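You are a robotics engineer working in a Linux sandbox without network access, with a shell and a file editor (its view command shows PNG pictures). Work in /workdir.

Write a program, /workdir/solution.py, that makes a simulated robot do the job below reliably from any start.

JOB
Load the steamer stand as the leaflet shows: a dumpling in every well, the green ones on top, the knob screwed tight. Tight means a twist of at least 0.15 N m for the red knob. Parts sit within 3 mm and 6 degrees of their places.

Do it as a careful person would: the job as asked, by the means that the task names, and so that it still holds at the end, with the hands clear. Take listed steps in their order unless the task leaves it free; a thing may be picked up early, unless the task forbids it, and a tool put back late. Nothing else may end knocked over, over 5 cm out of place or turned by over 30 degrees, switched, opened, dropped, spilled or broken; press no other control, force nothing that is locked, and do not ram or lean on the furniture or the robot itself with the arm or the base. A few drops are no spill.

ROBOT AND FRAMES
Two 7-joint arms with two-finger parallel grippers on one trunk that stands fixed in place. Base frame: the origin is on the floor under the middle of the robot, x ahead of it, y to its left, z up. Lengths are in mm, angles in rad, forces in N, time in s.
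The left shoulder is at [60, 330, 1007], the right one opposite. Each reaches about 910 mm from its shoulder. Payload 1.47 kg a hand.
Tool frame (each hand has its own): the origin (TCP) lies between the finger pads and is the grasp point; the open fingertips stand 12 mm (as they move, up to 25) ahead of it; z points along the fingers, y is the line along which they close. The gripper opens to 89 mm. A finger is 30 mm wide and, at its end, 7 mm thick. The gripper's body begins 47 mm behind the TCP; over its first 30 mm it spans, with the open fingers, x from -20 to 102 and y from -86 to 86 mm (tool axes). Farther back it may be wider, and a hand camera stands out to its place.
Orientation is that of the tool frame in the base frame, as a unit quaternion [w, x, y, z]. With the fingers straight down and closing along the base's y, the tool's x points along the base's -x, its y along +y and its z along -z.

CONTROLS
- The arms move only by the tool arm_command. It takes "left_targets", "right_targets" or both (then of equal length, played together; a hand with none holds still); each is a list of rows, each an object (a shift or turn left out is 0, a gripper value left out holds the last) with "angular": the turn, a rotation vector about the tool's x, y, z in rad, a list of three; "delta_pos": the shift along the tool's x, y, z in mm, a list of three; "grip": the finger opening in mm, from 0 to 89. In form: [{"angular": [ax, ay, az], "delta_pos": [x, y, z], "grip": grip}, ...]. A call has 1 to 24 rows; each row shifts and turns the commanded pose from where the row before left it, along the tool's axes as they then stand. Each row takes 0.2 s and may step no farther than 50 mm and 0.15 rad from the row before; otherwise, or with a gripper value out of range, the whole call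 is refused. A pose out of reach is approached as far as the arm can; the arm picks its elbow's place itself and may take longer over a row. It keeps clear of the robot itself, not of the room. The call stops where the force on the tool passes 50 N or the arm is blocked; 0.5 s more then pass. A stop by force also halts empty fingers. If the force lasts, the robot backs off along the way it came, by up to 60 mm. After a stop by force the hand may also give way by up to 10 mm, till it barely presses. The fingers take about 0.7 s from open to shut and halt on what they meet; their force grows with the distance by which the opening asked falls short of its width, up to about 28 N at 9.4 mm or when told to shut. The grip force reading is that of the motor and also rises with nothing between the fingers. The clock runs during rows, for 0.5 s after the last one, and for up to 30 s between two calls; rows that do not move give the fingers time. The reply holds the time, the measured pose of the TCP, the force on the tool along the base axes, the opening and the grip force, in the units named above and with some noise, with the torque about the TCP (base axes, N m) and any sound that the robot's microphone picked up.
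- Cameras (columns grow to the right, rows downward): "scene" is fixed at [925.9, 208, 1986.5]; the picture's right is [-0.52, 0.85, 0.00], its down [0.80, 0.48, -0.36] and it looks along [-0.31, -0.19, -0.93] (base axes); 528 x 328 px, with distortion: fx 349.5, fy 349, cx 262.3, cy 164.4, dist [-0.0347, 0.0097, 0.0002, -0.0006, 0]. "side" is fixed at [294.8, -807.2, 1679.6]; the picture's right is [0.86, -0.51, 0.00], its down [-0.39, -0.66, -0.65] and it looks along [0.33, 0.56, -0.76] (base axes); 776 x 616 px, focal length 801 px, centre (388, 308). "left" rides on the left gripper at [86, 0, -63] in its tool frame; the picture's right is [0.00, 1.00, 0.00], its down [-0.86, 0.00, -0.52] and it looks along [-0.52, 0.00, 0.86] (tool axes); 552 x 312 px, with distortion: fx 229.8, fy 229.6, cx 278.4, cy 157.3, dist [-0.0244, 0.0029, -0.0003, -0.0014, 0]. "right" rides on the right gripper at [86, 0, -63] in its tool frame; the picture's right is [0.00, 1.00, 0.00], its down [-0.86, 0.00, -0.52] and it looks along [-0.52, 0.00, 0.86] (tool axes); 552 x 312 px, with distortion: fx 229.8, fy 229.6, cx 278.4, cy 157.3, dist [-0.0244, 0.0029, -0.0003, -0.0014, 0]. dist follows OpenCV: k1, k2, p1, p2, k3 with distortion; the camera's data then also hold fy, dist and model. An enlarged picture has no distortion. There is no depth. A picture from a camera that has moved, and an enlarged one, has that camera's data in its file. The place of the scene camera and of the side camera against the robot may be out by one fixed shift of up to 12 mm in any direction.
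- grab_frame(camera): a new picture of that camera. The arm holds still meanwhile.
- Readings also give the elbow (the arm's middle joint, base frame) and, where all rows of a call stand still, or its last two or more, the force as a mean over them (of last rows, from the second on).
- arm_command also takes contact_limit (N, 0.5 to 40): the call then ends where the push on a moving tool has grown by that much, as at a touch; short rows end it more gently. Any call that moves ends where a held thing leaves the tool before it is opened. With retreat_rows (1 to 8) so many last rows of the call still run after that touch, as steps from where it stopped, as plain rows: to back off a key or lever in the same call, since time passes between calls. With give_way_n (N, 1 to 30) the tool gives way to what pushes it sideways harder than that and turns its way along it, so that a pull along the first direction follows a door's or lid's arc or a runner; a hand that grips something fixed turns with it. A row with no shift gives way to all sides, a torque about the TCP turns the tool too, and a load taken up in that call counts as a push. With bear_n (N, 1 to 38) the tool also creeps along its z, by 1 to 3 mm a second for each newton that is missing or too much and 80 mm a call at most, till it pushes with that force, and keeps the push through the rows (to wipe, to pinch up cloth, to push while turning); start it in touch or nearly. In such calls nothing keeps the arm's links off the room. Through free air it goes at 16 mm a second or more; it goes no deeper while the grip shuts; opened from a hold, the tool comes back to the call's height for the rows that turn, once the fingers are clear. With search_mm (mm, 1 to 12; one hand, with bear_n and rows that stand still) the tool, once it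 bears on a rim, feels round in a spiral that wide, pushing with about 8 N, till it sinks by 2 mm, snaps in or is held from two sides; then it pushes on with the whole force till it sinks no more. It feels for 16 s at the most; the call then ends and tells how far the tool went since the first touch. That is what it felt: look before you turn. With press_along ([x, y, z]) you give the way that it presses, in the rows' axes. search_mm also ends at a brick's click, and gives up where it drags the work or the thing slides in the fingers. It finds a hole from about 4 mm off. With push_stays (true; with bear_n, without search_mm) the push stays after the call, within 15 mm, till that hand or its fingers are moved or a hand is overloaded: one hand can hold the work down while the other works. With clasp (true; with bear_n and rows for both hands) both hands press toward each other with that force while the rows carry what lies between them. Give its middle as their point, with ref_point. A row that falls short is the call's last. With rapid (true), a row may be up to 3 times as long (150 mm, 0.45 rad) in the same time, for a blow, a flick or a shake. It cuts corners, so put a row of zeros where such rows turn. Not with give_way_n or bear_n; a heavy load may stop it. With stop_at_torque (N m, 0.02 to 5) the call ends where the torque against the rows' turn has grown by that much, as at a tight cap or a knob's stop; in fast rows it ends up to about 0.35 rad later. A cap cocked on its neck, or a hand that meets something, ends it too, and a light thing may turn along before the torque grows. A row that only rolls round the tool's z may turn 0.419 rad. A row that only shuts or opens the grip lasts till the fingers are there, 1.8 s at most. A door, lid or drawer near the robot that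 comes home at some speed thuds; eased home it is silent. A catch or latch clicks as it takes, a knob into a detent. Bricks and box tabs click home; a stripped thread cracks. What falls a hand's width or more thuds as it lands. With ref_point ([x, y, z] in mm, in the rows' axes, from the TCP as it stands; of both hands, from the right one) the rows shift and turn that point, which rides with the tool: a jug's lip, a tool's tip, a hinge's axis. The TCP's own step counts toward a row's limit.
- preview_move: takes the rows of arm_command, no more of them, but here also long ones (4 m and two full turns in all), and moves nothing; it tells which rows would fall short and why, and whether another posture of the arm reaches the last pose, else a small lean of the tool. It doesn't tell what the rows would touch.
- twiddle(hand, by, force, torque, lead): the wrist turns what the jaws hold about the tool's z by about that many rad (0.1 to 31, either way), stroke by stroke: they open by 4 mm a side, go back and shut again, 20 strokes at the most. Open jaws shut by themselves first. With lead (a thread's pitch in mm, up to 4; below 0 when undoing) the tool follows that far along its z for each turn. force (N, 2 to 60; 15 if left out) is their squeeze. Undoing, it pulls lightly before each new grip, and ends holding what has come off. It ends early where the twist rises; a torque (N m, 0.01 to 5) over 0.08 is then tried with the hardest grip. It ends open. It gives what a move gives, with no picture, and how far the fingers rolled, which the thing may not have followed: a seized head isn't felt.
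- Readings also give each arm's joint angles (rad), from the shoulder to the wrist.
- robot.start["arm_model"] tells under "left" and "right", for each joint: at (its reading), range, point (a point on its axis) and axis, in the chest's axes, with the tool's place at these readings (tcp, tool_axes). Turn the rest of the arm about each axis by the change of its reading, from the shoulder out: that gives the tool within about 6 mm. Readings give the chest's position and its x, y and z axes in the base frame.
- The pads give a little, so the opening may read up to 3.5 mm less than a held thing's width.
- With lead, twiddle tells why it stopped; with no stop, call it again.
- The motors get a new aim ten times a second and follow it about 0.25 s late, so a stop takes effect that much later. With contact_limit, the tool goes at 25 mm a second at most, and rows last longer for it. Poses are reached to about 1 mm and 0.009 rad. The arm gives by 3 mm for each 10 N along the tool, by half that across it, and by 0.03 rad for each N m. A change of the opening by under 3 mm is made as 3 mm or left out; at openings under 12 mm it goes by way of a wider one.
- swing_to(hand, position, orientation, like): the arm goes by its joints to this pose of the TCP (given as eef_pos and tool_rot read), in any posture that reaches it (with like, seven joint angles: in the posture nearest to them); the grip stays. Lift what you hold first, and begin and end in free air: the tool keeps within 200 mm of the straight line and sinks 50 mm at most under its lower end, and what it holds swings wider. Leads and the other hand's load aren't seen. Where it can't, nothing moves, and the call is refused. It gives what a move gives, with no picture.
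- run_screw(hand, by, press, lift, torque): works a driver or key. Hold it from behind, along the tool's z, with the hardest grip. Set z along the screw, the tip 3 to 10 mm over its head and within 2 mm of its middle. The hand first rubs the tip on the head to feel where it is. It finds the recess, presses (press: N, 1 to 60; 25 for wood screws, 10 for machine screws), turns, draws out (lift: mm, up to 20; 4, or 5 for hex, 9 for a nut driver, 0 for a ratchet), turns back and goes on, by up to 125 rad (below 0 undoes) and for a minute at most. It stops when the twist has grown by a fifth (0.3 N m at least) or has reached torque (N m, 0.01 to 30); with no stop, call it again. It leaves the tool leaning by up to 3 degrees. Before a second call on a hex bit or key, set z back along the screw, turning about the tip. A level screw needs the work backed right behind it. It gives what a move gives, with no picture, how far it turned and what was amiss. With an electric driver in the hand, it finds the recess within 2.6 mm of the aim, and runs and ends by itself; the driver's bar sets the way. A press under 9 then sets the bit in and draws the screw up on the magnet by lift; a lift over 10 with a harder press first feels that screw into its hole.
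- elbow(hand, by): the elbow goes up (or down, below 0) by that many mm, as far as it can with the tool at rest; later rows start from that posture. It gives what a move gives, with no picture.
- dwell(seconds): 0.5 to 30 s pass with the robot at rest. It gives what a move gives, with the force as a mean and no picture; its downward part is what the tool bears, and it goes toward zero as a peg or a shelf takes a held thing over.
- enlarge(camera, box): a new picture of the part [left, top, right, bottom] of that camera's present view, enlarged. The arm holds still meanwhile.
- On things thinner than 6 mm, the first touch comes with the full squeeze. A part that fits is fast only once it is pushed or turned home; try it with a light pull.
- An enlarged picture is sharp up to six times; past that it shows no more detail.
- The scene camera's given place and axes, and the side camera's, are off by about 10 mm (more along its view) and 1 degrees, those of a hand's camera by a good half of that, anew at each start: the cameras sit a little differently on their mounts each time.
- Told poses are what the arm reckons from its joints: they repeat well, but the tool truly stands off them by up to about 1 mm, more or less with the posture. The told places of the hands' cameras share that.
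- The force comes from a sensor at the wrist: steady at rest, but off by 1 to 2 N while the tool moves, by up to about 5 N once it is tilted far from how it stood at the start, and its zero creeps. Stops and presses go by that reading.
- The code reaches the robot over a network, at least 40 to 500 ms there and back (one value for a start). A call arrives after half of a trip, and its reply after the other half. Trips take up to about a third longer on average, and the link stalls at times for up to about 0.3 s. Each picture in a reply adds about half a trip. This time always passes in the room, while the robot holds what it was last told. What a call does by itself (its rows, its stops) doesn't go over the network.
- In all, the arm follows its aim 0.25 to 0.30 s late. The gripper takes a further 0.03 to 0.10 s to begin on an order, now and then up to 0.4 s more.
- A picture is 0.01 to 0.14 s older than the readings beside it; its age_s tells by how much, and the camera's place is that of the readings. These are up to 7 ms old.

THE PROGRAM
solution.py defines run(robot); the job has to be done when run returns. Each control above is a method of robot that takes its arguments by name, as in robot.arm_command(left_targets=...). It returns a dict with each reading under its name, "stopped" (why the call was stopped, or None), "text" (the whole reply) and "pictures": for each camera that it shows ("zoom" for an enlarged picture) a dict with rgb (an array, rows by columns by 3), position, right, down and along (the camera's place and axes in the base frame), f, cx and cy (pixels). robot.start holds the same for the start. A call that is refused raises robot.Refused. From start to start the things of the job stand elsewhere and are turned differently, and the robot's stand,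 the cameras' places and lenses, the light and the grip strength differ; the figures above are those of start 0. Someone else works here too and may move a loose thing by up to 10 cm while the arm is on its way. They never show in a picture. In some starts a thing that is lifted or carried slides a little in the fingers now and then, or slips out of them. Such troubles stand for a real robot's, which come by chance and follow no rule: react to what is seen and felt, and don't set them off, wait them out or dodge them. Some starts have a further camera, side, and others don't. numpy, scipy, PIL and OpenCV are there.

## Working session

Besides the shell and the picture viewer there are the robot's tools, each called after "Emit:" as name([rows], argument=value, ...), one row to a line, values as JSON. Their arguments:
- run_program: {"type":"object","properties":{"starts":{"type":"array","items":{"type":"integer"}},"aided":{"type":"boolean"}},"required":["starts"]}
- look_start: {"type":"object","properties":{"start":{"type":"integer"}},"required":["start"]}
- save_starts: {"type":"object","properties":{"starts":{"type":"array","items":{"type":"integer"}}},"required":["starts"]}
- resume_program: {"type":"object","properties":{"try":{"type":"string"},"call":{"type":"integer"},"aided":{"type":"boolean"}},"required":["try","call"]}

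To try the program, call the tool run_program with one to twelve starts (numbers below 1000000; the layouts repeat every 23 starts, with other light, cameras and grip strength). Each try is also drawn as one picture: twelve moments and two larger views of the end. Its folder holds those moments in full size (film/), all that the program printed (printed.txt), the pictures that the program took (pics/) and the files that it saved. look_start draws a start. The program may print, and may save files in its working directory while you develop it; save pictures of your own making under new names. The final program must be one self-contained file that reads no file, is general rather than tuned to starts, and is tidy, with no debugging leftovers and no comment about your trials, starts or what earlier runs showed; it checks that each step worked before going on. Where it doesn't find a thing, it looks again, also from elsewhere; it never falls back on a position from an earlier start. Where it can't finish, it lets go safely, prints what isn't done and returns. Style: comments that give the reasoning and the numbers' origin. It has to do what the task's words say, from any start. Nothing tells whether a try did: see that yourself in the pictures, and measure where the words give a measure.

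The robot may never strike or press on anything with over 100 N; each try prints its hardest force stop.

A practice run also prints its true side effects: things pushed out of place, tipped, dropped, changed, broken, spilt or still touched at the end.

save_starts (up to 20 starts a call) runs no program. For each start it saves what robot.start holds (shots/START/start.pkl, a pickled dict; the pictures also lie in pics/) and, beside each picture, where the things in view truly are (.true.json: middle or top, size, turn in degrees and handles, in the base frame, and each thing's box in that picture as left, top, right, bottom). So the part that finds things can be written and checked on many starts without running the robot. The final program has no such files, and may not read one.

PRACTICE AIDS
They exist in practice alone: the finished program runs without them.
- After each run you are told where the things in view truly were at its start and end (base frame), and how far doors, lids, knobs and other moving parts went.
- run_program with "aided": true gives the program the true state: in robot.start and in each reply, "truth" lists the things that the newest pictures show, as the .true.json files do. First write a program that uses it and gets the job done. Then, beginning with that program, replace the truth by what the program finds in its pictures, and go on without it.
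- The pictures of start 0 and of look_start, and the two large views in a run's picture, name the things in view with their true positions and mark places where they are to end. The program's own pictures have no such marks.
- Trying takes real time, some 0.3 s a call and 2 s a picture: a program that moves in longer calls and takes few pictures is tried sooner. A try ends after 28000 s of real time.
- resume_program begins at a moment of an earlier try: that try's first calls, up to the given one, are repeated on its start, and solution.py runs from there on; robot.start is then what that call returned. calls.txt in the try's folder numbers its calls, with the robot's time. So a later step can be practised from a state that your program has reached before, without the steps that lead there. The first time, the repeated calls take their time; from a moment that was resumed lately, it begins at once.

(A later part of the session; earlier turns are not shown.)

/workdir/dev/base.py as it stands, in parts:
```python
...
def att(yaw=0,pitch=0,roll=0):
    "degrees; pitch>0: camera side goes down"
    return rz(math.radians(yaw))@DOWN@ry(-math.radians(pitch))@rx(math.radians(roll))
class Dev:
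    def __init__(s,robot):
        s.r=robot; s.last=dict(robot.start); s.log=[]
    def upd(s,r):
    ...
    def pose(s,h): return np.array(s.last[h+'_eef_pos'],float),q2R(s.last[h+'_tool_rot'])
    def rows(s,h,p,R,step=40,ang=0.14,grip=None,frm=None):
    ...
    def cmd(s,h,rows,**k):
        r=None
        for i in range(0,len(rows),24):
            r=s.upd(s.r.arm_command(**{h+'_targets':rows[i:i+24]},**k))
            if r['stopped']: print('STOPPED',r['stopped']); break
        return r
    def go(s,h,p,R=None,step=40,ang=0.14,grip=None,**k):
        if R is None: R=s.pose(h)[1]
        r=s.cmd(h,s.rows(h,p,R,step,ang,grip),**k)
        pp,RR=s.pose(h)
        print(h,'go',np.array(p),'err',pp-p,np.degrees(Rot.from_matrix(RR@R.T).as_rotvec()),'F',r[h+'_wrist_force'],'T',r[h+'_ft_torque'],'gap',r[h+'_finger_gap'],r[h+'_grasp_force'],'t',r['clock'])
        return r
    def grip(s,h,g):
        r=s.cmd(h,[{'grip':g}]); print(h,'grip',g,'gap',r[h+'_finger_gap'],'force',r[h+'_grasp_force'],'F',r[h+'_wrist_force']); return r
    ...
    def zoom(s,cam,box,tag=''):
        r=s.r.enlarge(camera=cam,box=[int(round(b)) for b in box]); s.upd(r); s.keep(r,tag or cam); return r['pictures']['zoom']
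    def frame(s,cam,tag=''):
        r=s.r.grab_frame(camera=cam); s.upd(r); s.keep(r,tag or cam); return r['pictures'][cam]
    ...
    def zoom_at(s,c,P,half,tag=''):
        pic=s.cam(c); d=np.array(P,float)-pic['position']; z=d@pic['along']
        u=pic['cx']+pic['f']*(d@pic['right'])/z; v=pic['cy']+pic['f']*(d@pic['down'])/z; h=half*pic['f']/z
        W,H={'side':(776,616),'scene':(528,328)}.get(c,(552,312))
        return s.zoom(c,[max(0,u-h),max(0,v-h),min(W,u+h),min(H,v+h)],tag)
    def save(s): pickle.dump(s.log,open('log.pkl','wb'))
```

View /workdir/tmp/m1.png

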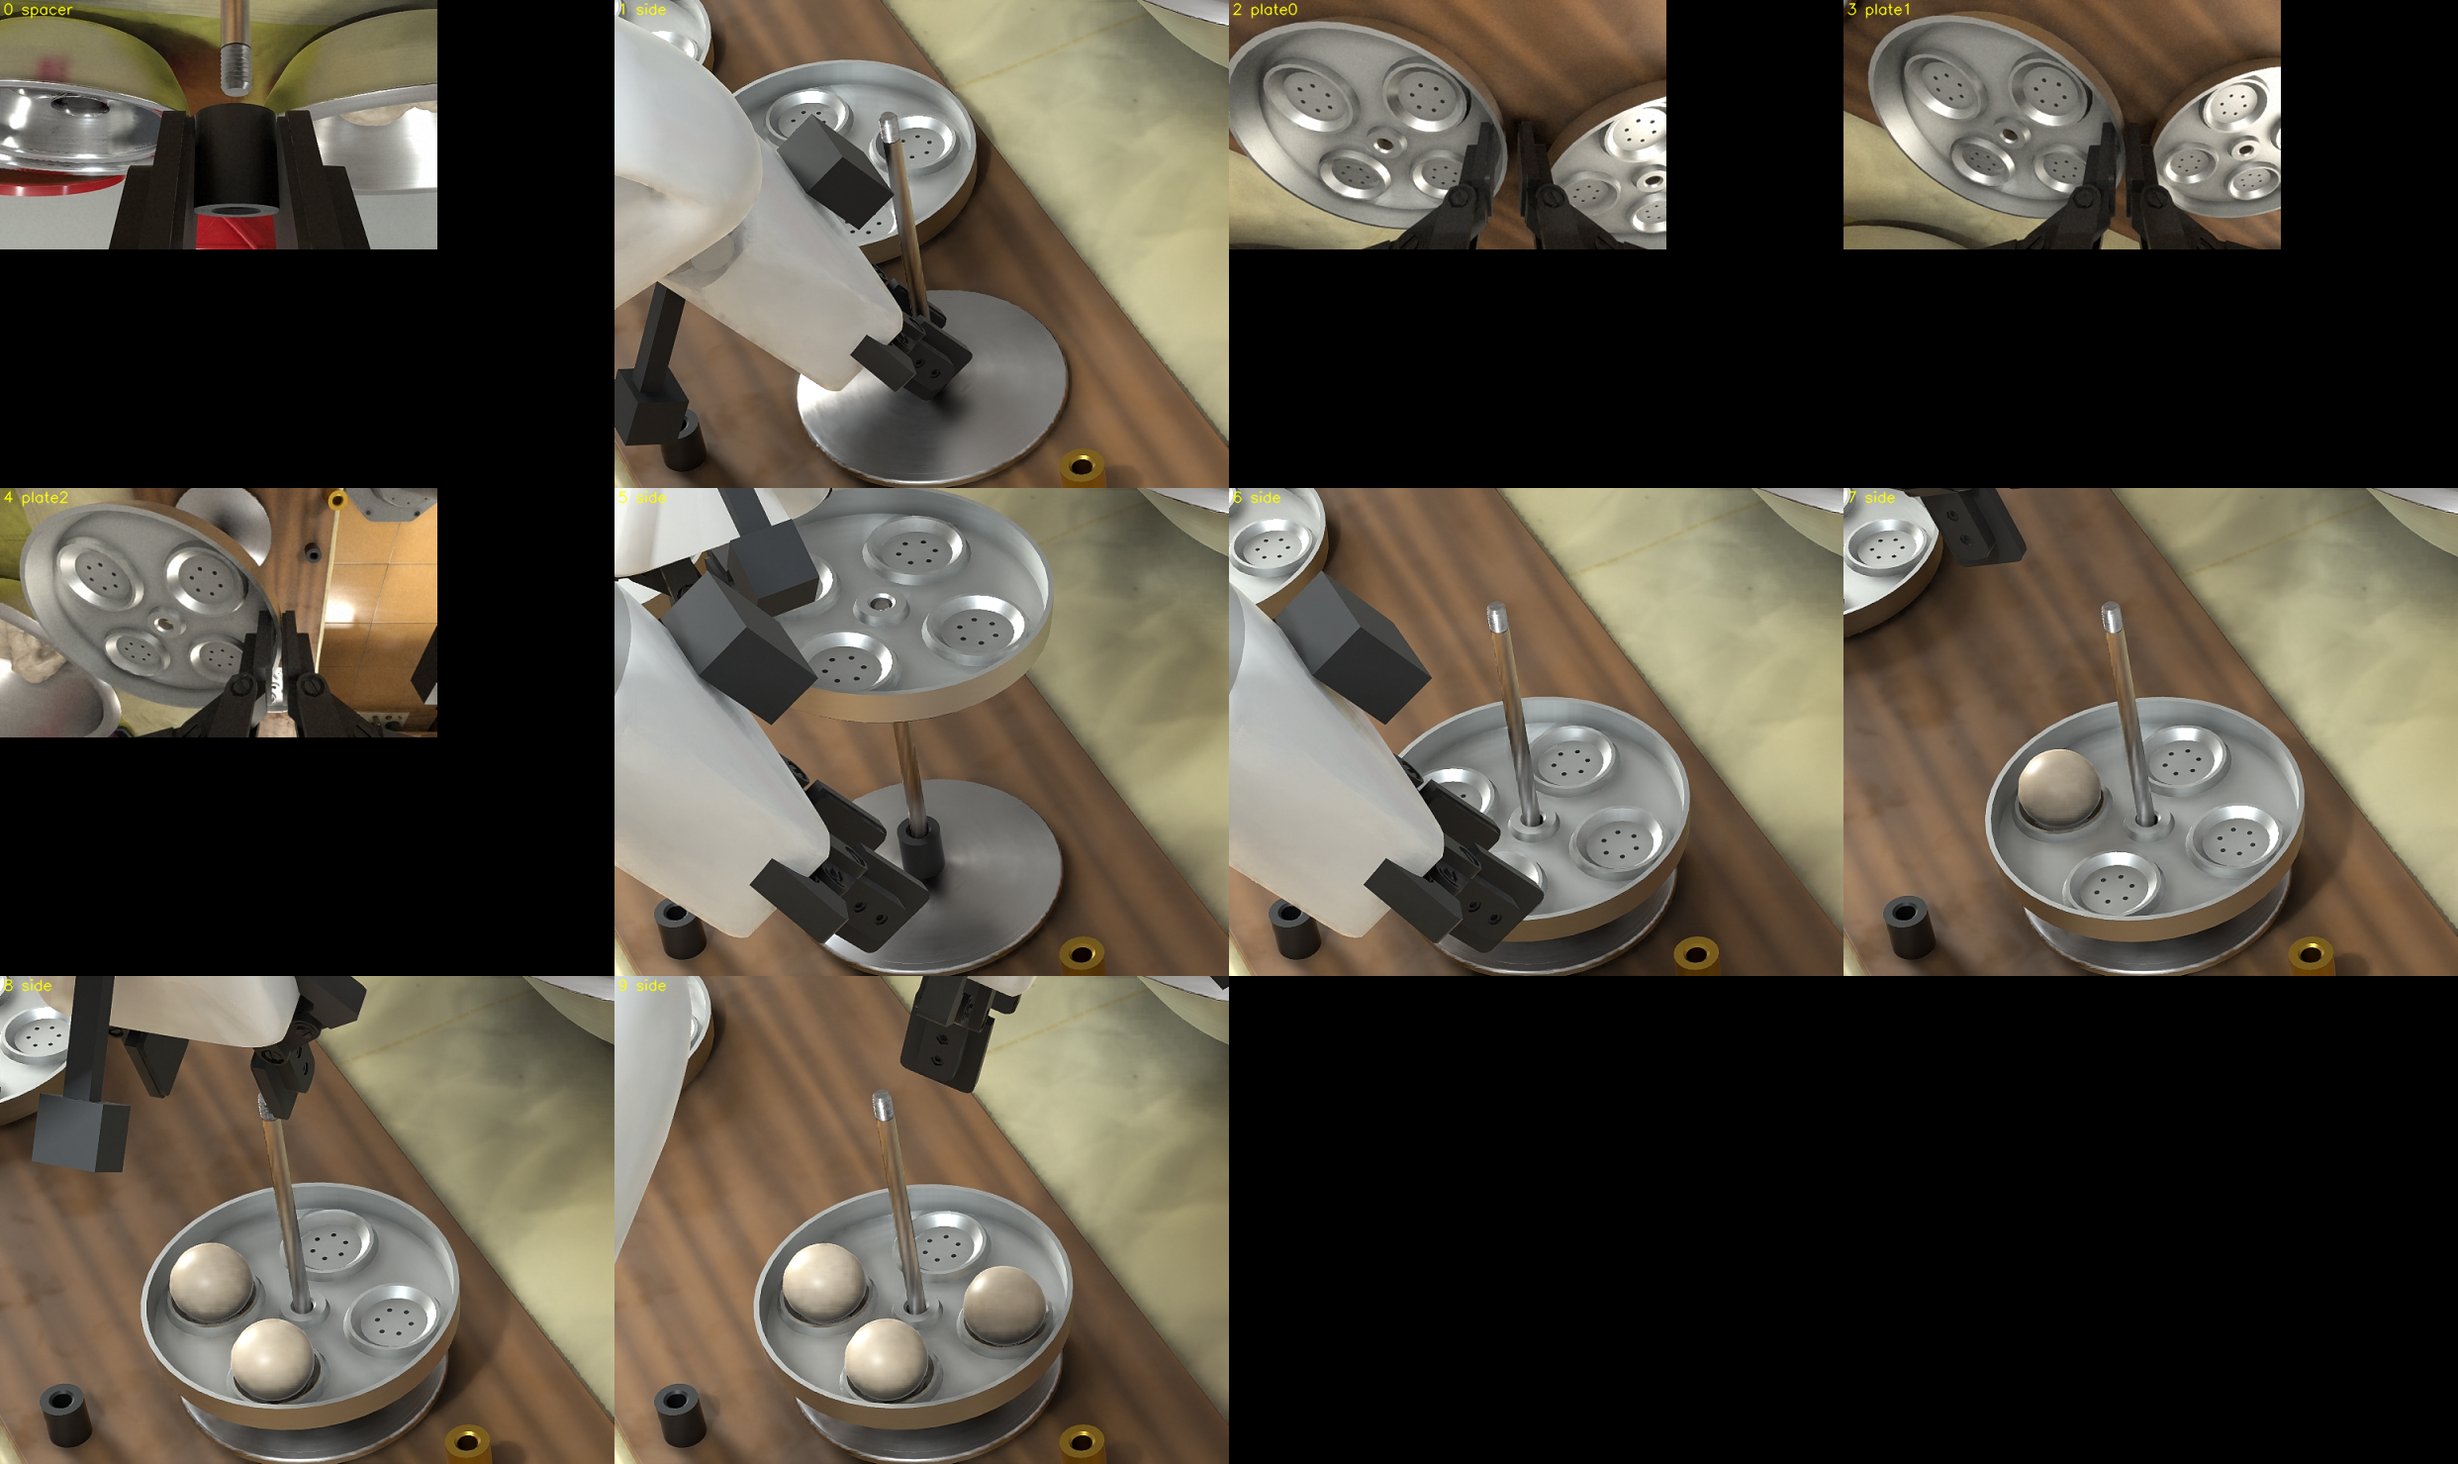

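```bash
cd /workdir; python3 - <<'E'
s=open('dev/base.py').read()
s=s.replace("s.r=robot; s.last=dict(robot.start); s.log=[]","s.r=robot; s.last=dict(robot.start); s.log=[]; s.aim={}")
s=s.replace("""        if R is None: R=s.pose(h)[1]
        r=s.cmd(h,s.rows(h,p,R,step,ang,grip),**k)
        pp,RR=s.pose(h)
""","""        if R is None: R=(s.aim.get(h) or s.pose(h))[1]
        r=s.cmd(h,s.rows(h,p,R,step,ang,grip,s.aim.get(h))+[{}]*settle,**k)
        pp,RR=s.pose(h)
        s.aim[h]=None if r['stopped'] or 'out of reach' in r['text'] else (np.array(p,float),R)
        if 'out of reach' in r['text']: print([l for l in r['text'].split('\\n') if 'out of reach' in l])
""").replace("def go(s,h,p,R=None,step=40,ang=0.14,grip=None,**k):","def go(s,h,p,R=None,step=40,ang=0.14,grip=None,settle=0,**k):")
open('dev/base.py','w').write(s)
E
cat > dev/e7.py <<'E'
def look(d,h,P,dist,yaw=0,tilt=0,**k):
    R=att(yaw,tilt-31.1); a=R@[-.517,0,.856]
    d.go(h,np.array(P)-dist*a-R@[86,0,-63],R,step=49,ang=.149,settle=2,**k)
def fingers(d,h):
    d.zoom(h,[90,180,466,312],h+'_open'); d.zoom(h,[60,180,230,312],h+'_openL'); d.zoom(h,[326,180,496,312],h+'_openR')
    d.grip(h,0); d.zoom(h,[200,170,356,270],h+'_shut'); d.grip(h,89)
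def run(robot):
    d=Dev(robot)
    T=robot.start['truth']; t0=time.time()
    S=np.array(T[0]['centre']); 
    F=np.array([S[0]-20,S[1]-300,769])
    d.go('left',[400,400,1050],step=49)
    for yaw,tilt,dist in ((0,31,300),(0,31,170),(0,58,230),(-70,31,230),(-140,50,200),(-180,0,200),(-180,0,330)):
        look(d,'right',F,dist,yaw,tilt)
        d.zoom('right',[178,100,378,214],'cal')
    fingers(d,'right')
    for y in (-430,-180,70):
        look(d,'right',[610,y,769],350,-180,0 if y<0 else -8); d.zoom('right',[130,20,426,190],'surveyR'); d.frame('right','surveyRfull')
    look(d,'right',[500,-400,769],350,-180,0)
    P=np.array([t['centre'] for t in T if t['name']=='steamer plate'][1])
    for yaw,tilt,dist in ((0,31,300),(0,31,170),(0,55,230),(70,31,230),(140,50,200),(180,0,200),(180,0,330)):
        look(d,'left',P,dist,yaw,tilt)
        d.zoom_at('left',P,62,'plate')
    fingers(d,'left')
    for y in (530,280,30):
        look(d,'left',[610,y,769],350,180,0); d.zoom('left',[130,20,426,190],'surveyL'); d.frame('left','surveyLfull')
    d.save(); print('real',time.time()-t0,time.ctime())
E
cat dev/base.py dev/e7.py > solution.py
```

```text
(no output)
```

Emit:
run_program(starts=[0,2,7,10], aided=true)

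```text
start 0: the program ran to its end; ended at 56 s after 60 calls; force stops 0; side effects: none; picture: runs/013_start0/film.png
truly, at the start (base frame, mm): steamer stand middle [578.0, 40.0, 853.0], turned -90.0 degrees; short spacer middle [521.0, -64.0, 780.0], turned 129.0 degrees; steamer plate middle [631.0, 582.0, 777.0], turned -67.0 degrees; wheat dumpling middle [630.0, -151.0, 783.0], turned 73.0 degrees; wheat dumpling middle [559.0, -291.0, 783.0], turned 71.0 degrees; wheat dumpling middle [487.0, -151.0, 783.0], turned 104.0 degrees; wheat dumpling middle [655.0, -218.0, 783.0], turned 77.0 degrees; long spacer middle [444.0, -7.0, 788.0], turned 24.0 degrees; steamer plate middle [516.0, 352.0, 777.0], turned -70.0 degrees; wheat dumpling middle [557.0, -358.0, 783.0], turned 71.0 degrees; wheat dumpling middle [622.0, -377.0, 783.0], turned 96.0 degrees; wheat dumpling middle [663.0, -315.0, 783.0], turned -125.0 degrees; wheat dumpling middle [559.0, -146.0, 783.0], turned -101.0 degrees; long spacer middle [603.0, -70.0, 788.0], turned -90.0 degrees; steamer plate middle [600.0, 204.0, 777.0], turned -50.0 degrees; spinach dumpling middle [693.0, -405.0, 779.0], turned 142.0 degrees
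truly, at the end (base frame, mm): steamer stand middle [578.0, 40.0, 853.0], turned -90.0 degrees; short spacer middle [521.0, -64.0, 780.0], turned 129.0 degrees; steamer plate middle [631.0, 582.0, 777.0], turned -67.0 degrees; wheat dumpling middle [630.0, -151.0, 783.0], turned 73.0 degrees; wheat dumpling middle [559.0, -291.0, 783.0], turned 71.0 degrees; wheat dumpling middle [487.0, -151.0, 783.0], turned 104.0 degrees; wheat dumpling middle [655.0, -218.0, 783.0], turned 77.0 degrees; long spacer middle [444.0, -7.0, 788.0], turned 24.0 degrees; steamer plate middle [516.0, 352.0, 777.0], turned -70.0 degrees; wheat dumpling middle [557.0, -358.0, 783.0], turned 71.0 degrees; wheat dumpling middle [622.0, -377.0, 783.0], turned 96.0 degrees; wheat dumpling middle [663.0, -315.0, 783.0], turned -125.0 degrees; wheat dumpling middle [559.0, -146.0, 783.0], turned -101.0 degrees; long spacer middle [603.0, -70.0, 788.0], turned -90.0 degrees; steamer plate middle [600.0, 204.0, 777.0], turned -50.0 degrees; spinach dumpling middle [693.0, -405.0, 779.0], turned 142.0 degrees
 T [0.04, 0.03, -0.03] gap 88.8 0.1 t 13.3
right go [ 517.01 -260.    870.64] err [-0.01  0.5  -0.04] [ 0. -0. -0.] F [-0.4, -1.2, 0.4] T [0.15, 0.02, 0.12] gap 88.8 0.0 t 16.1
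right go [ 517.08 -260.   1000.64] err [-0.48  0.6   0.46] [ 0. -0. -0.] F [-0.3, -0.6, 0.1] T [0.08, 0.01, 0.08] gap 88.8 0.0 t 17.7
right grip 0 gap 0.0 force 22.9 F [-0.3, -0.7, 0.2]
right grip 89 gap 88.8 force 0.1 F [-0.3, -0.7, 0.1]
right go [ 569.09 -430.   1020.64] err [-0.39  0.2  -0.04] [-0.11 -0.   -0.03] F [-0.7, -0.5, 0.4] T [0.06, -0.03, 0.08] gap 88.8 0.2 t 22.6
right go [ 569.09 -180.   1020.64] err [-0.49  1.6   0.16] [-0.11 -0.   -0.03] F [-0.1, -0.7, 0.1] T [0.08, 0.02, 0.09] gap 88.8 0.0 t 25.0
right go [ 534.47   70.   1012.5 ] err [-0.37  1.1   0.3 ] [ 0.03 -0.05  0.25] F [-0.5, -1.2, 0.7] T [0.13, 0.06, 0.16] gap 88.8 0.0 t 27.3
right go [ 459.09 -400.   1020.64] err [-0.59  1.3   0.06] [ 0.14 -0.11 -0.08] F [-0.3, -0.9, 0.5] T [0.1, 0.03, 0.1] gap 88.8 0.1 t 30.4
left go [447.24 352.   970.92] err [-0.64  0.2  -0.52] [ 0.  -0.1  0. ] F [-0.1, -0.2, 0.2] T [0.03, -0.02, 0.0] gap 88.8 0.0 t 32.0
left go [514.25 352.   859.52] err [-0.35  0.5  -0.12] [ 0.  -0.1  0. ] F [-0.2, -0.1, 0.1] T [0.02, -0.03, 0.0] gap 88.8 0.0 t 34.0
left go [431.67 352.   886.07] err [-0.37 -0.5  -0.47] [ 0.05 -0.11 -0.22] F [-0.3, -1.1, 0.0] T [0.15, -0.05, 0.07] gap 88.8 0.0 t 35.9
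left go [504.82 321.29 910.94] err [-0.32 -0.39 -0.64] [0.19 0.03 0.21] F [-0.1, 0.0, 0.1] T [0.01, -0.01, -0.01] gap 88.8 0.0 t 38.8
left go [555.46 318.89 873.73] err [-0.66 -0.09 -0.13] [-0.15  0.02 -0.05] F [0.1, -0.1, 0.1] T [0.02, 0.01, 0.0] gap 88.8 0.0 t 41.6
left go [475.01 352.   878.64] err [-0.41  0.1  -0.44] [-0.27 -0.   -0.31] F [-0.4, -1.4, -0.1] T [0.18, -0.05, 0.12] gap 88.8 0.1 t 44.3
left go [ 475.08  352.   1008.64] err [-0.58  0.    0.36] [-0.16 -0.   -0.28] F [-0.6, -1.0, -0.4] T [0.13, -0.11, 0.08] gap 88.8 0.2 t 45.9
left grip 0 gap 0.0 force 22.4 F [-0.5, -1.3, -0.4]
left grip 89 gap 88.8 force 0.1 F [-0.4, -1.1, -0.4]
left go [ 569.09  530.   1020.64] err [-0.09  0.6  -0.34] [-0.   -0.11  0.  ] F [-0.6, -1.1, -0.2] T [0.14, -0.09, 0.09] gap 88.8 0.0 t 51.1
left go [ 569.09  280.   1020.64] err [-0.69 -0.3  -0.24] [-0.11 -0.11 -0.03] F [-0.6, -1.3, 0.0] T [0.17, -0.08, 0.11] gap 88.8 0.1 t 53.4
left go [ 569.09   30.   1020.64] err [-0.99 -0.5  -0.84] [ 0.03 -0.11 -0.11] F [-0.5, -1.3, -0.1] T [0.18, -0.07, 0.11] gap 88.8 0.0 t 55.8
real 72.96100902557373 Sun Jan  3 10:35:21 2027

start 2: the program ran to its end; ended at 65 s after 60 calls; force stops 0; side effects: none; picture: runs/013_start2/film.png
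truly, at the start (base frame, mm): steamer stand middle [578.0, -10.0, 853.0], turned -90.0 degrees; short spacer middle [703.0, -204.0, 769.0], turned 83.0 degrees; steamer plate middle [581.0, 487.0, 777.0], turned 87.0 degrees; wheat dumpling middle [630.0, -201.0, 783.0], turned 73.0 degrees; wheat dumpling middle [559.0, -341.0, 783.0], turned 71.0 degrees; wheat dumpling middle [556.0, -136.0, 783.0], turned -108.0 degrees; wheat dumpling middle [626.0, -268.0, 783.0], turned 137.0 degrees; long spacer middle [680.0, -239.0, 788.0], turned 70.0 degrees; steamer plate middle [516.0, 302.0, 777.0], turned -70.0 degrees; wheat dumpling middle [561.0, -420.0, 783.0], turned 123.0 degrees; wheat dumpling middle [490.0, -270.0, 783.0], turned -154.0 degrees; wheat dumpling middle [481.0, -345.0, 783.0], turned 101.0 degrees; wheat dumpling middle [559.0, -196.0, 783.0], turned -101.0 degrees; long spacer middle [467.0, -18.0, 788.0], turned 90.0 degrees; steamer plate middle [600.0, 154.0, 777.0], turned -50.0 degrees; spinach dumpling middle [465.0, -106.0, 783.0], turned 131.0 degrees
truly, at the end (base frame, mm): steamer stand middle [578.0, -10.0, 853.0], turned -90.0 degrees; short spacer middle [703.0, -204.0, 769.0], turned 83.0 degrees; steamer plate middle [581.0, 487.0, 777.0], turned 87.0 degrees; wheat dumpling middle [630.0, -201.0, 783.0], turned 73.0 degrees; wheat dumpling middle [559.0, -341.0, 783.0], turned 71.0 degrees; wheat dumpling middle [556.0, -136.0, 783.0], turned -108.0 degrees; wheat dumpling middle [626.0, -268.0, 783.0], turned 137.0 degrees; long spacer middle [680.0, -239.0, 788.0], turned 70.0 degrees; steamer plate middle [516.0, 302.0, 777.0], turned -70.0 degrees; wheat dumpling middle [561.0, -420.0, 783.0], turned 123.0 degrees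; wheat dumpling middle [490.0, -270.0, 783.0], turned -154.0 degrees; wheat dumpling middle [481.0, -345.0, 783.0], turned 101.0 degrees; wheat dumpling middle [559.0, -196.0, 783.0], turned -101.0 degrees; long spacer middle [467.0, -18.0, 788.0], turned 90.0 degrees; steamer plate middle [600.0, 154.0, 777.0], turned -50.0 degrees; spinach dumpling middle [465.0, -106.0, 783.0], turned 131.0 degrees
-0.03, 0.0, 0.0] gap 88.8 0.1 t 15.0
right go [ 517.01 -310.    870.64] err [-0.41 -0.2   0.06] [ 0.06  0.25 -0.22] F [-0.3, 0.4, 0.3] T [-0.07, -0.04, -0.05] gap 88.8 0.2 t 17.9
right go [ 517.08 -310.   1000.64] err [-0.68  0.1  -0.14] [-0.08  0.25 -0.14] F [0.0, 0.0, 0.3] T [-0.02, -0.01, -0.03] gap 88.8 0.1 t 19.9
right grip 0 gap 0.0 force 17.0 F [-0.1, 0.1, 0.4]
right grip 89 gap 88.8 force 0.1 F [-0.1, 0.1, 0.2]
right go [ 569.09 -430.   1020.64] err [-0.29 -0.2  -0.04] [-0.08  0.25 -0.14] F [-0.2, 0.4, 0.1] T [-0.06, -0.04, -0.05] gap 88.8 0.0 t 25.9
right go [ 569.09 -180.   1020.64] err [-0.39  0.5   0.26] [ 0.03 -0.   -0.11] F [-0.2, 0.2, 0.2] T [-0.04, -0.03, -0.04] gap 88.8 0.0 t 28.8
right go [ 534.47   70.   1012.5 ] err [-0.27  0.7  -0.4 ] [-0.11  0.09 -0.04] F [-0.2, 0.1, 0.2] T [-0.03, -0.02, -0.04] gap 88.8 0.0 t 31.6
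right go [ 459.09 -400.   1020.64] err [-0.99  0.1  -0.34] [ 0.11 -0.22  0.03] F [-0.5, 0.3, 0.0] T [-0.05, -0.08, -0.04] gap 88.8 0.2 t 35.2
left go [447.24 302.   970.92] err [ 0.36  0.5  -0.02] [ 0.  -0.1  0. ] F [0.2, 0.3, 0.5] T [-0.04, 0.03, 0.0] gap 88.8 0.1 t 37.7
left go [514.25 302.   859.52] err [0.35 0.4  0.18] [-0.   -0.1  -0.11] F [-0.3, 0.5, -0.3] T [-0.07, -0.05, 0.0] gap 88.8 0.0 t 39.6
left go [431.67 302.   886.07] err [ 0.23  0.   -0.17] [ 0.34 -0.    0.07] F [0.1, 0.7, -0.1] T [-0.12, -0.01, -0.04] gap 88.8 0.2 t 41.6
left go [504.82 271.29 910.94] err [0.58 0.11 0.06] [ 0.13 -0.29  0.05] F [0.0, 0.1, 0.3] T [-0.02, 0.0, 0.0] gap 88.8 0.1 t 44.7
left go [555.46 268.89 873.73] err [0.74 0.21 0.27] [ 0.03 -0.17 -0.09] F [-0.2, 0.5, 0.3] T [-0.07, -0.03, 0.01] gap 88.8 0.1 t 47.9
left go [475.01 302.   878.64] err [0.29 1.1  0.26] [-0.06 -0.    0.22] F [0.0, 0.5, 0.2] T [-0.08, 0.01, -0.03] gap 88.8 0.1 t 50.8
left go [ 475.08  302.   1008.64] err [-0.68  0.2   0.26] [-0.03 -0.    0.11] F [-0.2, 0.7, 0.1] T [-0.11, -0.03, -0.05] gap 88.8 0.1 t 52.8
left grip 0 gap 0.0 force 15.5 F [-0.2, 0.6, 0.0]
left grip 89 gap 88.8 force 0.2 F [-0.2, 0.5, 0.1]
left go [ 569.09  530.   1020.64] err [-0.59  0.8  -0.14] [-0.03 -0.    0.11] F [0.1, 0.5, 0.2] T [-0.08, 0.01, -0.03] gap 88.8 0.0 t 59.3
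left go [ 569.09  280.   1020.64] err [-0.59 -0.2  -0.14] [-0.03 -0.    0.11] F [0.1, 0.3, 0.0] T [-0.06, 0.0, -0.03] gap 88.8 0.0 t 62.1
left go [ 569.09   30.   1020.64] err [ 0.21 -0.3  -0.14] [-0.03 -0.    0.11] F [-0.2, 0.8, -0.2] T [-0.11, -0.06, -0.06] gap 88.8 0.0 t 64.8
real 80.67949867248535 Sun Jan  3 10:35:22 2027

start 7: the program ran to its end; ended at 68 s after 60 calls; force stops 0; side effects: none; picture: runs/013_start7/film.png
truly, at the start (base frame, mm): steamer stand middle [628.0, 40.0, 853.0], turned -90.0 degrees; short spacer middle [510.0, 220.0, 780.0], turned -95.0 degrees; steamer plate middle [708.0, 573.0, 777.0], turned 161.0 degrees; wheat dumpling middle [702.0, -117.0, 783.0], turned 171.0 degrees; wheat dumpling middle [662.0, -415.0, 783.0], turned 5.0 degrees; wheat dumpling middle [529.0, -116.0, 783.0], turned -82.0 degrees; wheat dumpling middle [613.0, -296.0, 783.0], turned -89.0 degrees; long spacer middle [722.0, 15.0, 788.0], turned 102.0 degrees; steamer plate middle [566.0, 352.0, 777.0], turned -70.0 degrees; wheat dumpling middle [728.0, -412.0, 783.0], turned -79.0 degrees; wheat dumpling middle [529.0, -198.0, 783.0], turned 97.0 degrees; wheat dumpling middle [700.0, -250.0, 783.0], turned -14.0 degrees; wheat dumpling middle [689.0, -352.0, 783.0], turned 65.0 degrees; long spacer middle [496.0, -69.0, 788.0], turned 117.0 degrees; steamer plate middle [650.0, 204.0, 777.0], turned -50.0 degrees; spinach dumpling middle [608.0, -414.0, 783.0], turned -1.0 degrees
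truly, at the end (base frame, mm): steamer stand middle [628.0, 40.0, 853.0], turned -90.0 degrees; short spacer middle [510.0, 220.0, 780.0], turned -95.0 degrees; steamer plate middle [708.0, 573.0, 777.0], turned 161.0 degrees; wheat dumpling middle [702.0, -117.0, 783.0], turned 171.0 degrees; wheat dumpling middle [662.0, -415.0, 783.0], turned 5.0 degrees; wheat dumpling middle [529.0, -116.0, 783.0], turned -82.0 degrees; wheat dumpling middle [613.0, -296.0, 783.0], turned -89.0 degrees; long spacer middle [722.0, 15.0, 788.0], turned 102.0 degrees; steamer plate middle [566.0, 352.0, 777.0], turned -70.0 degrees; wheat dumpling middle [728.0, -412.0, 783.0], turned -79.0 degrees; wheat dumpling middle [529.0, -198.0, 783.0], turned 97.0 degrees; wheat dumpling middle [700.0, -250.0, 783.0], turned -14.0 degrees; wheat dumpling middle [689.0, -352.0, 783.0], turned 65.0 degrees; long spacer middle [496.0, -69.0, 788.0], turned 117.0 degrees; steamer plate middle [650.0, 204.0, 777.0], turned -50.0 degrees; spinach dumpling middle [608.0, -414.0, 783.0], turned -1.0 degrees
gap 88.9 0.0 t 14.8
right go [ 567.01 -260.    870.64] err [-0.61  0.1   0.06] [-0.03 -0.    0.11] F [0.3, 0.8, 0.4] T [-0.1, 0.03, -0.07] gap 88.9 0.1 t 17.9
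right go [ 567.08 -260.   1000.64] err [-0.78 -0.1   0.76] [-0.14 -0.    0.08] F [0.2, 0.5, 0.0] T [-0.06, 0.01, -0.05] gap 88.9 0.0 t 19.9
right grip 0 gap 0.0 force 19.3 F [0.4, 0.7, 0.1]
right grip 89 gap 88.9 force 0.1 F [0.4, 0.7, 0.0]
right go [ 569.09 -430.   1020.64] err [-0.39  0.2   0.06] [-0.03 -0.    0.11] F [0.2, 0.8, 0.0] T [-0.1, 0.02, -0.05] gap 88.9 0.1 t 26.7
right go [ 569.09 -180.   1020.64] err [-0.79  0.6   0.16] [-0.03 -0.    0.11] F [0.8, 0.7, 0.0] T [-0.1, 0.09, -0.07] gap 88.9 0.1 t 29.7
right go [ 534.47   70.   1012.5 ] err [ 0.03  0.9  -0.2 ] [-0.18 -0.05 -0.18] F [0.4, 0.9, -0.1] T [-0.12, 0.02, -0.1] gap 88.9 0.0 t 32.6
right go [ 459.09 -400.   1020.64] err [-0.69  0.    0.16] [-0.    0.25 -0.  ] F [0.6, 0.8, 0.0] T [-0.11, 0.05, -0.07] gap 88.9 0.1 t 36.4
left go [497.24 352.   970.92] err [-0.54 -0.7  -0.02] [ 0.11 -0.1  -0.11] F [0.0, 0.0, -0.4] T [-0.01, 0.01, -0.01] gap 88.9 0.1 t 38.2
left go [564.25 352.   859.52] err [-0.75 -0.4  -0.72] [-0.   -0.1  -0.11] F [0.2, 0.1, -0.1] T [-0.02, 0.03, 0.0] gap 88.9 0.1 t 40.6
left go [481.67 352.   886.07] err [-0.27 -0.6  -0.47] [-0.07 -0.    0.34] F [0.0, 0.2, -0.1] T [-0.03, 0.0, -0.02] gap 88.9 0.1 t 42.8
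left go [554.82 321.29 910.94] err [-0.52 -0.69 -0.84] [-0.19 -0.23  0.05] F [-0.1, 0.1, -0.2] T [-0.02, -0.02, -0.01] gap 88.9 0.1 t 46.2
left go [605.46 318.89 873.73] err [-0.16 -0.29 -0.23] [-0.09  0.12  0.07] F [-0.1, 0.0, -0.2] T [0.01, -0.01, -0.01] gap 88.9 0.0 t 49.5
left go [525.01 352.   878.64] err [-0.51 -0.1  -0.24] [-0.14 -0.11  0.08] F [-0.1, 0.1, -0.2] T [-0.01, -0.04, -0.01] gap 88.9 0.2 t 52.5
left go [ 525.08  352.   1008.64] err [-0.68 -0.1  -0.04] [-0.03 -0.11  0.11] F [-0.1, 0.1, -0.2] T [-0.02, -0.02, -0.02] gap 88.9 0.1 t 54.6
left grip 0 gap 0.0 force 22.7 F [-0.2, 0.2, -0.2]
left grip 89 gap 88.9 force 0.1 F [-0.2, 0.3, -0.3]
left go [ 569.09  530.   1020.64] err [-0.79  0.1   0.56] [-0.14 -0.11  0.08] F [-0.2, 0.2, -0.4] T [-0.04, -0.07, -0.02] gap 88.9 0.0 t 61.4
left go [ 569.09  280.   1020.64] err [-0.19 -0.8  -0.24] [-0.03 -0.11  0.11] F [-0.1, 0.5, -0.3] T [-0.06, -0.03, -0.03] gap 88.9 0.1 t 64.4
left go [ 569.09   30.   1020.64] err [-0.29 -1.1  -0.64] [-0.03 -0.11  0.11] F [0.0, 0.3, -0.3] T [-0.04, -0.02, -0.03] gap 88.9 0.1 t 67.4
real 83.07288336753845 Sun Jan  3 10:35:32 2027

start 10: the program ran to its end; ended at 48 s after 60 calls; force stops 0; side effects: none; picture: runs/013_start10/film.png
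truly, at the start (base frame, mm): steamer stand middle [678.0, 40.0, 853.0], turned -90.0 degrees; short spacer middle [558.0, 176.0, 780.0], turned 156.0 degrees; steamer plate middle [743.0, 565.0, 777.0], turned 47.0 degrees; wheat dumpling middle [730.0, -151.0, 783.0], turned 73.0 degrees; wheat dumpling middle [659.0, -291.0, 783.0], turned 71.0 degrees; wheat dumpling middle [587.0, -151.0, 783.0], turned 104.0 degrees; wheat dumpling middle [764.0, -258.0, 783.0], turned 31.0 degrees; long spacer middle [546.0, 20.0, 788.0], turned -152.0 degrees; steamer plate middle [616.0, 352.0, 777.0], turned -70.0 degrees; wheat dumpling middle [635.0, -369.0, 783.0], turned -139.0 degrees; wheat dumpling middle [648.0, -110.0, 783.0], turned -83.0 degrees; wheat dumpling middle [753.0, -331.0, 783.0], turned -23.0 degrees; wheat dumpling middle [562.0, -86.0, 783.0], turned -156.0 degrees; long spacer middle [571.0, -214.0, 788.0], turned 47.0 degrees; steamer plate middle [700.0, 204.0, 777.0], turned -50.0 degrees; spinach dumpling middle [556.0, -312.0, 783.0], turned 77.0 degrees
truly, at the end (base frame, mm): steamer stand middle [678.0, 40.0, 853.0], turned -90.0 degrees; short spacer middle [558.0, 176.0, 780.0], turned 156.0 degrees; steamer plate middle [743.0, 565.0, 777.0], turned 47.0 degrees; wheat dumpling middle [730.0, -151.0, 783.0], turned 73.0 degrees; wheat dumpling middle [659.0, -291.0, 783.0], turned 71.0 degrees; wheat dumpling middle [587.0, -151.0, 783.0], turned 104.0 degrees; wheat dumpling middle [764.0, -258.0, 783.0], turned 31.0 degrees; long spacer middle [546.0, 20.0, 788.0], turned -152.0 degrees; steamer plate middle [616.0, 352.0, 777.0], turned -70.0 degrees; wheat dumpling middle [635.0, -369.0, 783.0], turned -139.0 degrees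; wheat dumpling middle [648.0, -110.0, 783.0], turned -83.0 degrees; wheat dumpling middle [753.0, -331.0, 783.0], turned -23.0 degrees; wheat dumpling middle [562.0, -86.0, 783.0], turned -156.0 degrees; long spacer middle [571.0, -214.0, 788.0], turned 47.0 degrees; steamer plate middle [700.0, 204.0, 777.0], turned -50.0 degrees; spinach dumpling middle [556.0, -312.0, 783.0], turned 77.0 degrees
.09 137.17] F [-0.5, 0.3, 1.2] T [-0.03, -0.02, -0.01] gap 88.3 0.1 t 19.1
['right hand out of reach, approached as far as the arm can: row 1 (row 1: joint 7 at its end (1 is at the shoulder); short by 8.0 mm and 0.14 rad)']
right go [ 569.09 -180.   1020.64] err [  33.41  -66.7  -134.34] [-60.44  11.09 137.17] F [-0.5, 0.3, 1.1] T [-0.03, -0.04, -0.01] gap 88.3 0.1 t 20.1
['right hand out of reach, approached as far as the arm can: row 1 (row 1: joint 7 at its end (1 is at the shoulder); short by 19.0 mm and 0.14 rad)']
right go [ 534.47   70.   1012.5 ] err [  68.03 -316.7  -126.2 ] [-70.07  13.88 133.  ] F [-0.4, 0.2, 1.3] T [-0.01, -0.02, 0.0] gap 88.3 0.0 t 21.0
['right hand out of reach, approached as far as the arm can: row 1 (row 1: joint 7 at its end (1 is at the shoulder); short by 14.0 mm and 0.14 rad)']
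right go [ 459.09 -400.   1020.64] err [ 143.41  153.3  -134.34] [-60.44  11.09 137.17] F [-0.4, 0.3, 1.2] T [-0.03, -0.02, -0.01] gap 88.3 0.1 t 22.0
left go [547.24 352.   970.92] err [-0.04  0.    0.28] [ 0.  -0.1  0. ] F [-0.5, 0.4, 0.0] T [-0.06, -0.08, 0.0] gap 88.8 0.1 t 24.5
left go [614.25 352.   859.52] err [-0.25  0.4  -0.72] [ 0.  -0.1  0. ] F [-0.4, 0.0, -0.1] T [-0.01, -0.05, 0.0] gap 88.8 0.0 t 26.2
left go [531.67 352.   886.07] err [-0.57  0.2  -0.27] [-0.22  0.25 -0.05] F [-0.1, 0.4, 0.0] T [-0.06, -0.02, -0.02] gap 88.8 0.1 t 27.9
left go [604.82 321.29 910.94] err [ 0.28  0.21 -0.34] [ 0.09 -0.03  0.05] F [-0.2, 0.2, 0.1] T [-0.02, -0.03, -0.01] gap 88.8 0.0 t 30.7
left go [655.46 318.89 873.73] err [ 0.24 -0.39  0.27] [-0.04 -0.02 -0.06] F [-0.6, 0.0, -0.2] T [0.02, -0.06, -0.02] gap 88.8 0.2 t 33.6
left go [575.01 352.   878.64] err [-0.31 -0.2  -0.04] [ 0.06 -0.11 -0.22] F [0.0, 0.6, -0.1] T [-0.09, -0.01, -0.07] gap 88.8 0.0 t 36.3
left go [ 575.08  352.   1008.64] err [-0.48 -0.3  -0.14] [-0. -0.  0.] F [0.1, 0.4, -0.3] T [-0.07, -0.02, -0.05] gap 88.8 0.0 t 38.3
left grip 0 gap 0.0 force 20.7 F [0.1, 0.4, -0.2]
left grip 89 gap 88.3 force 0.1 F [0.2, 0.4, -0.1]
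left go [ 569.09  530.   1020.64] err [ 0.11  0.5  -0.34] [-0.03  0.14  0.11] F [0.1, -0.1, 0.1] T [0.0, 0.01, -0.01] gap 88.3 0.1 t 43.3
left go [ 569.09  280.   1020.64] err [-0.09 -0.2  -0.44] [-0.03  0.14  0.11] F [0.1, 0.1, -0.2] T [-0.03, -0.02, -0.02] gap 88.3 0.1 t 45.6
left go [ 569.09   30.   1020.64] err [-0.39 -0.2  -0.04] [-0.03  0.14  0.11] F [0.4, 0.2, -0.2] T [-0.03, 0.02, -0.03] gap 88.3 0.0 t 48.0
real 65.89495491981506 Sun Jan  3 10:35:14 2027
```

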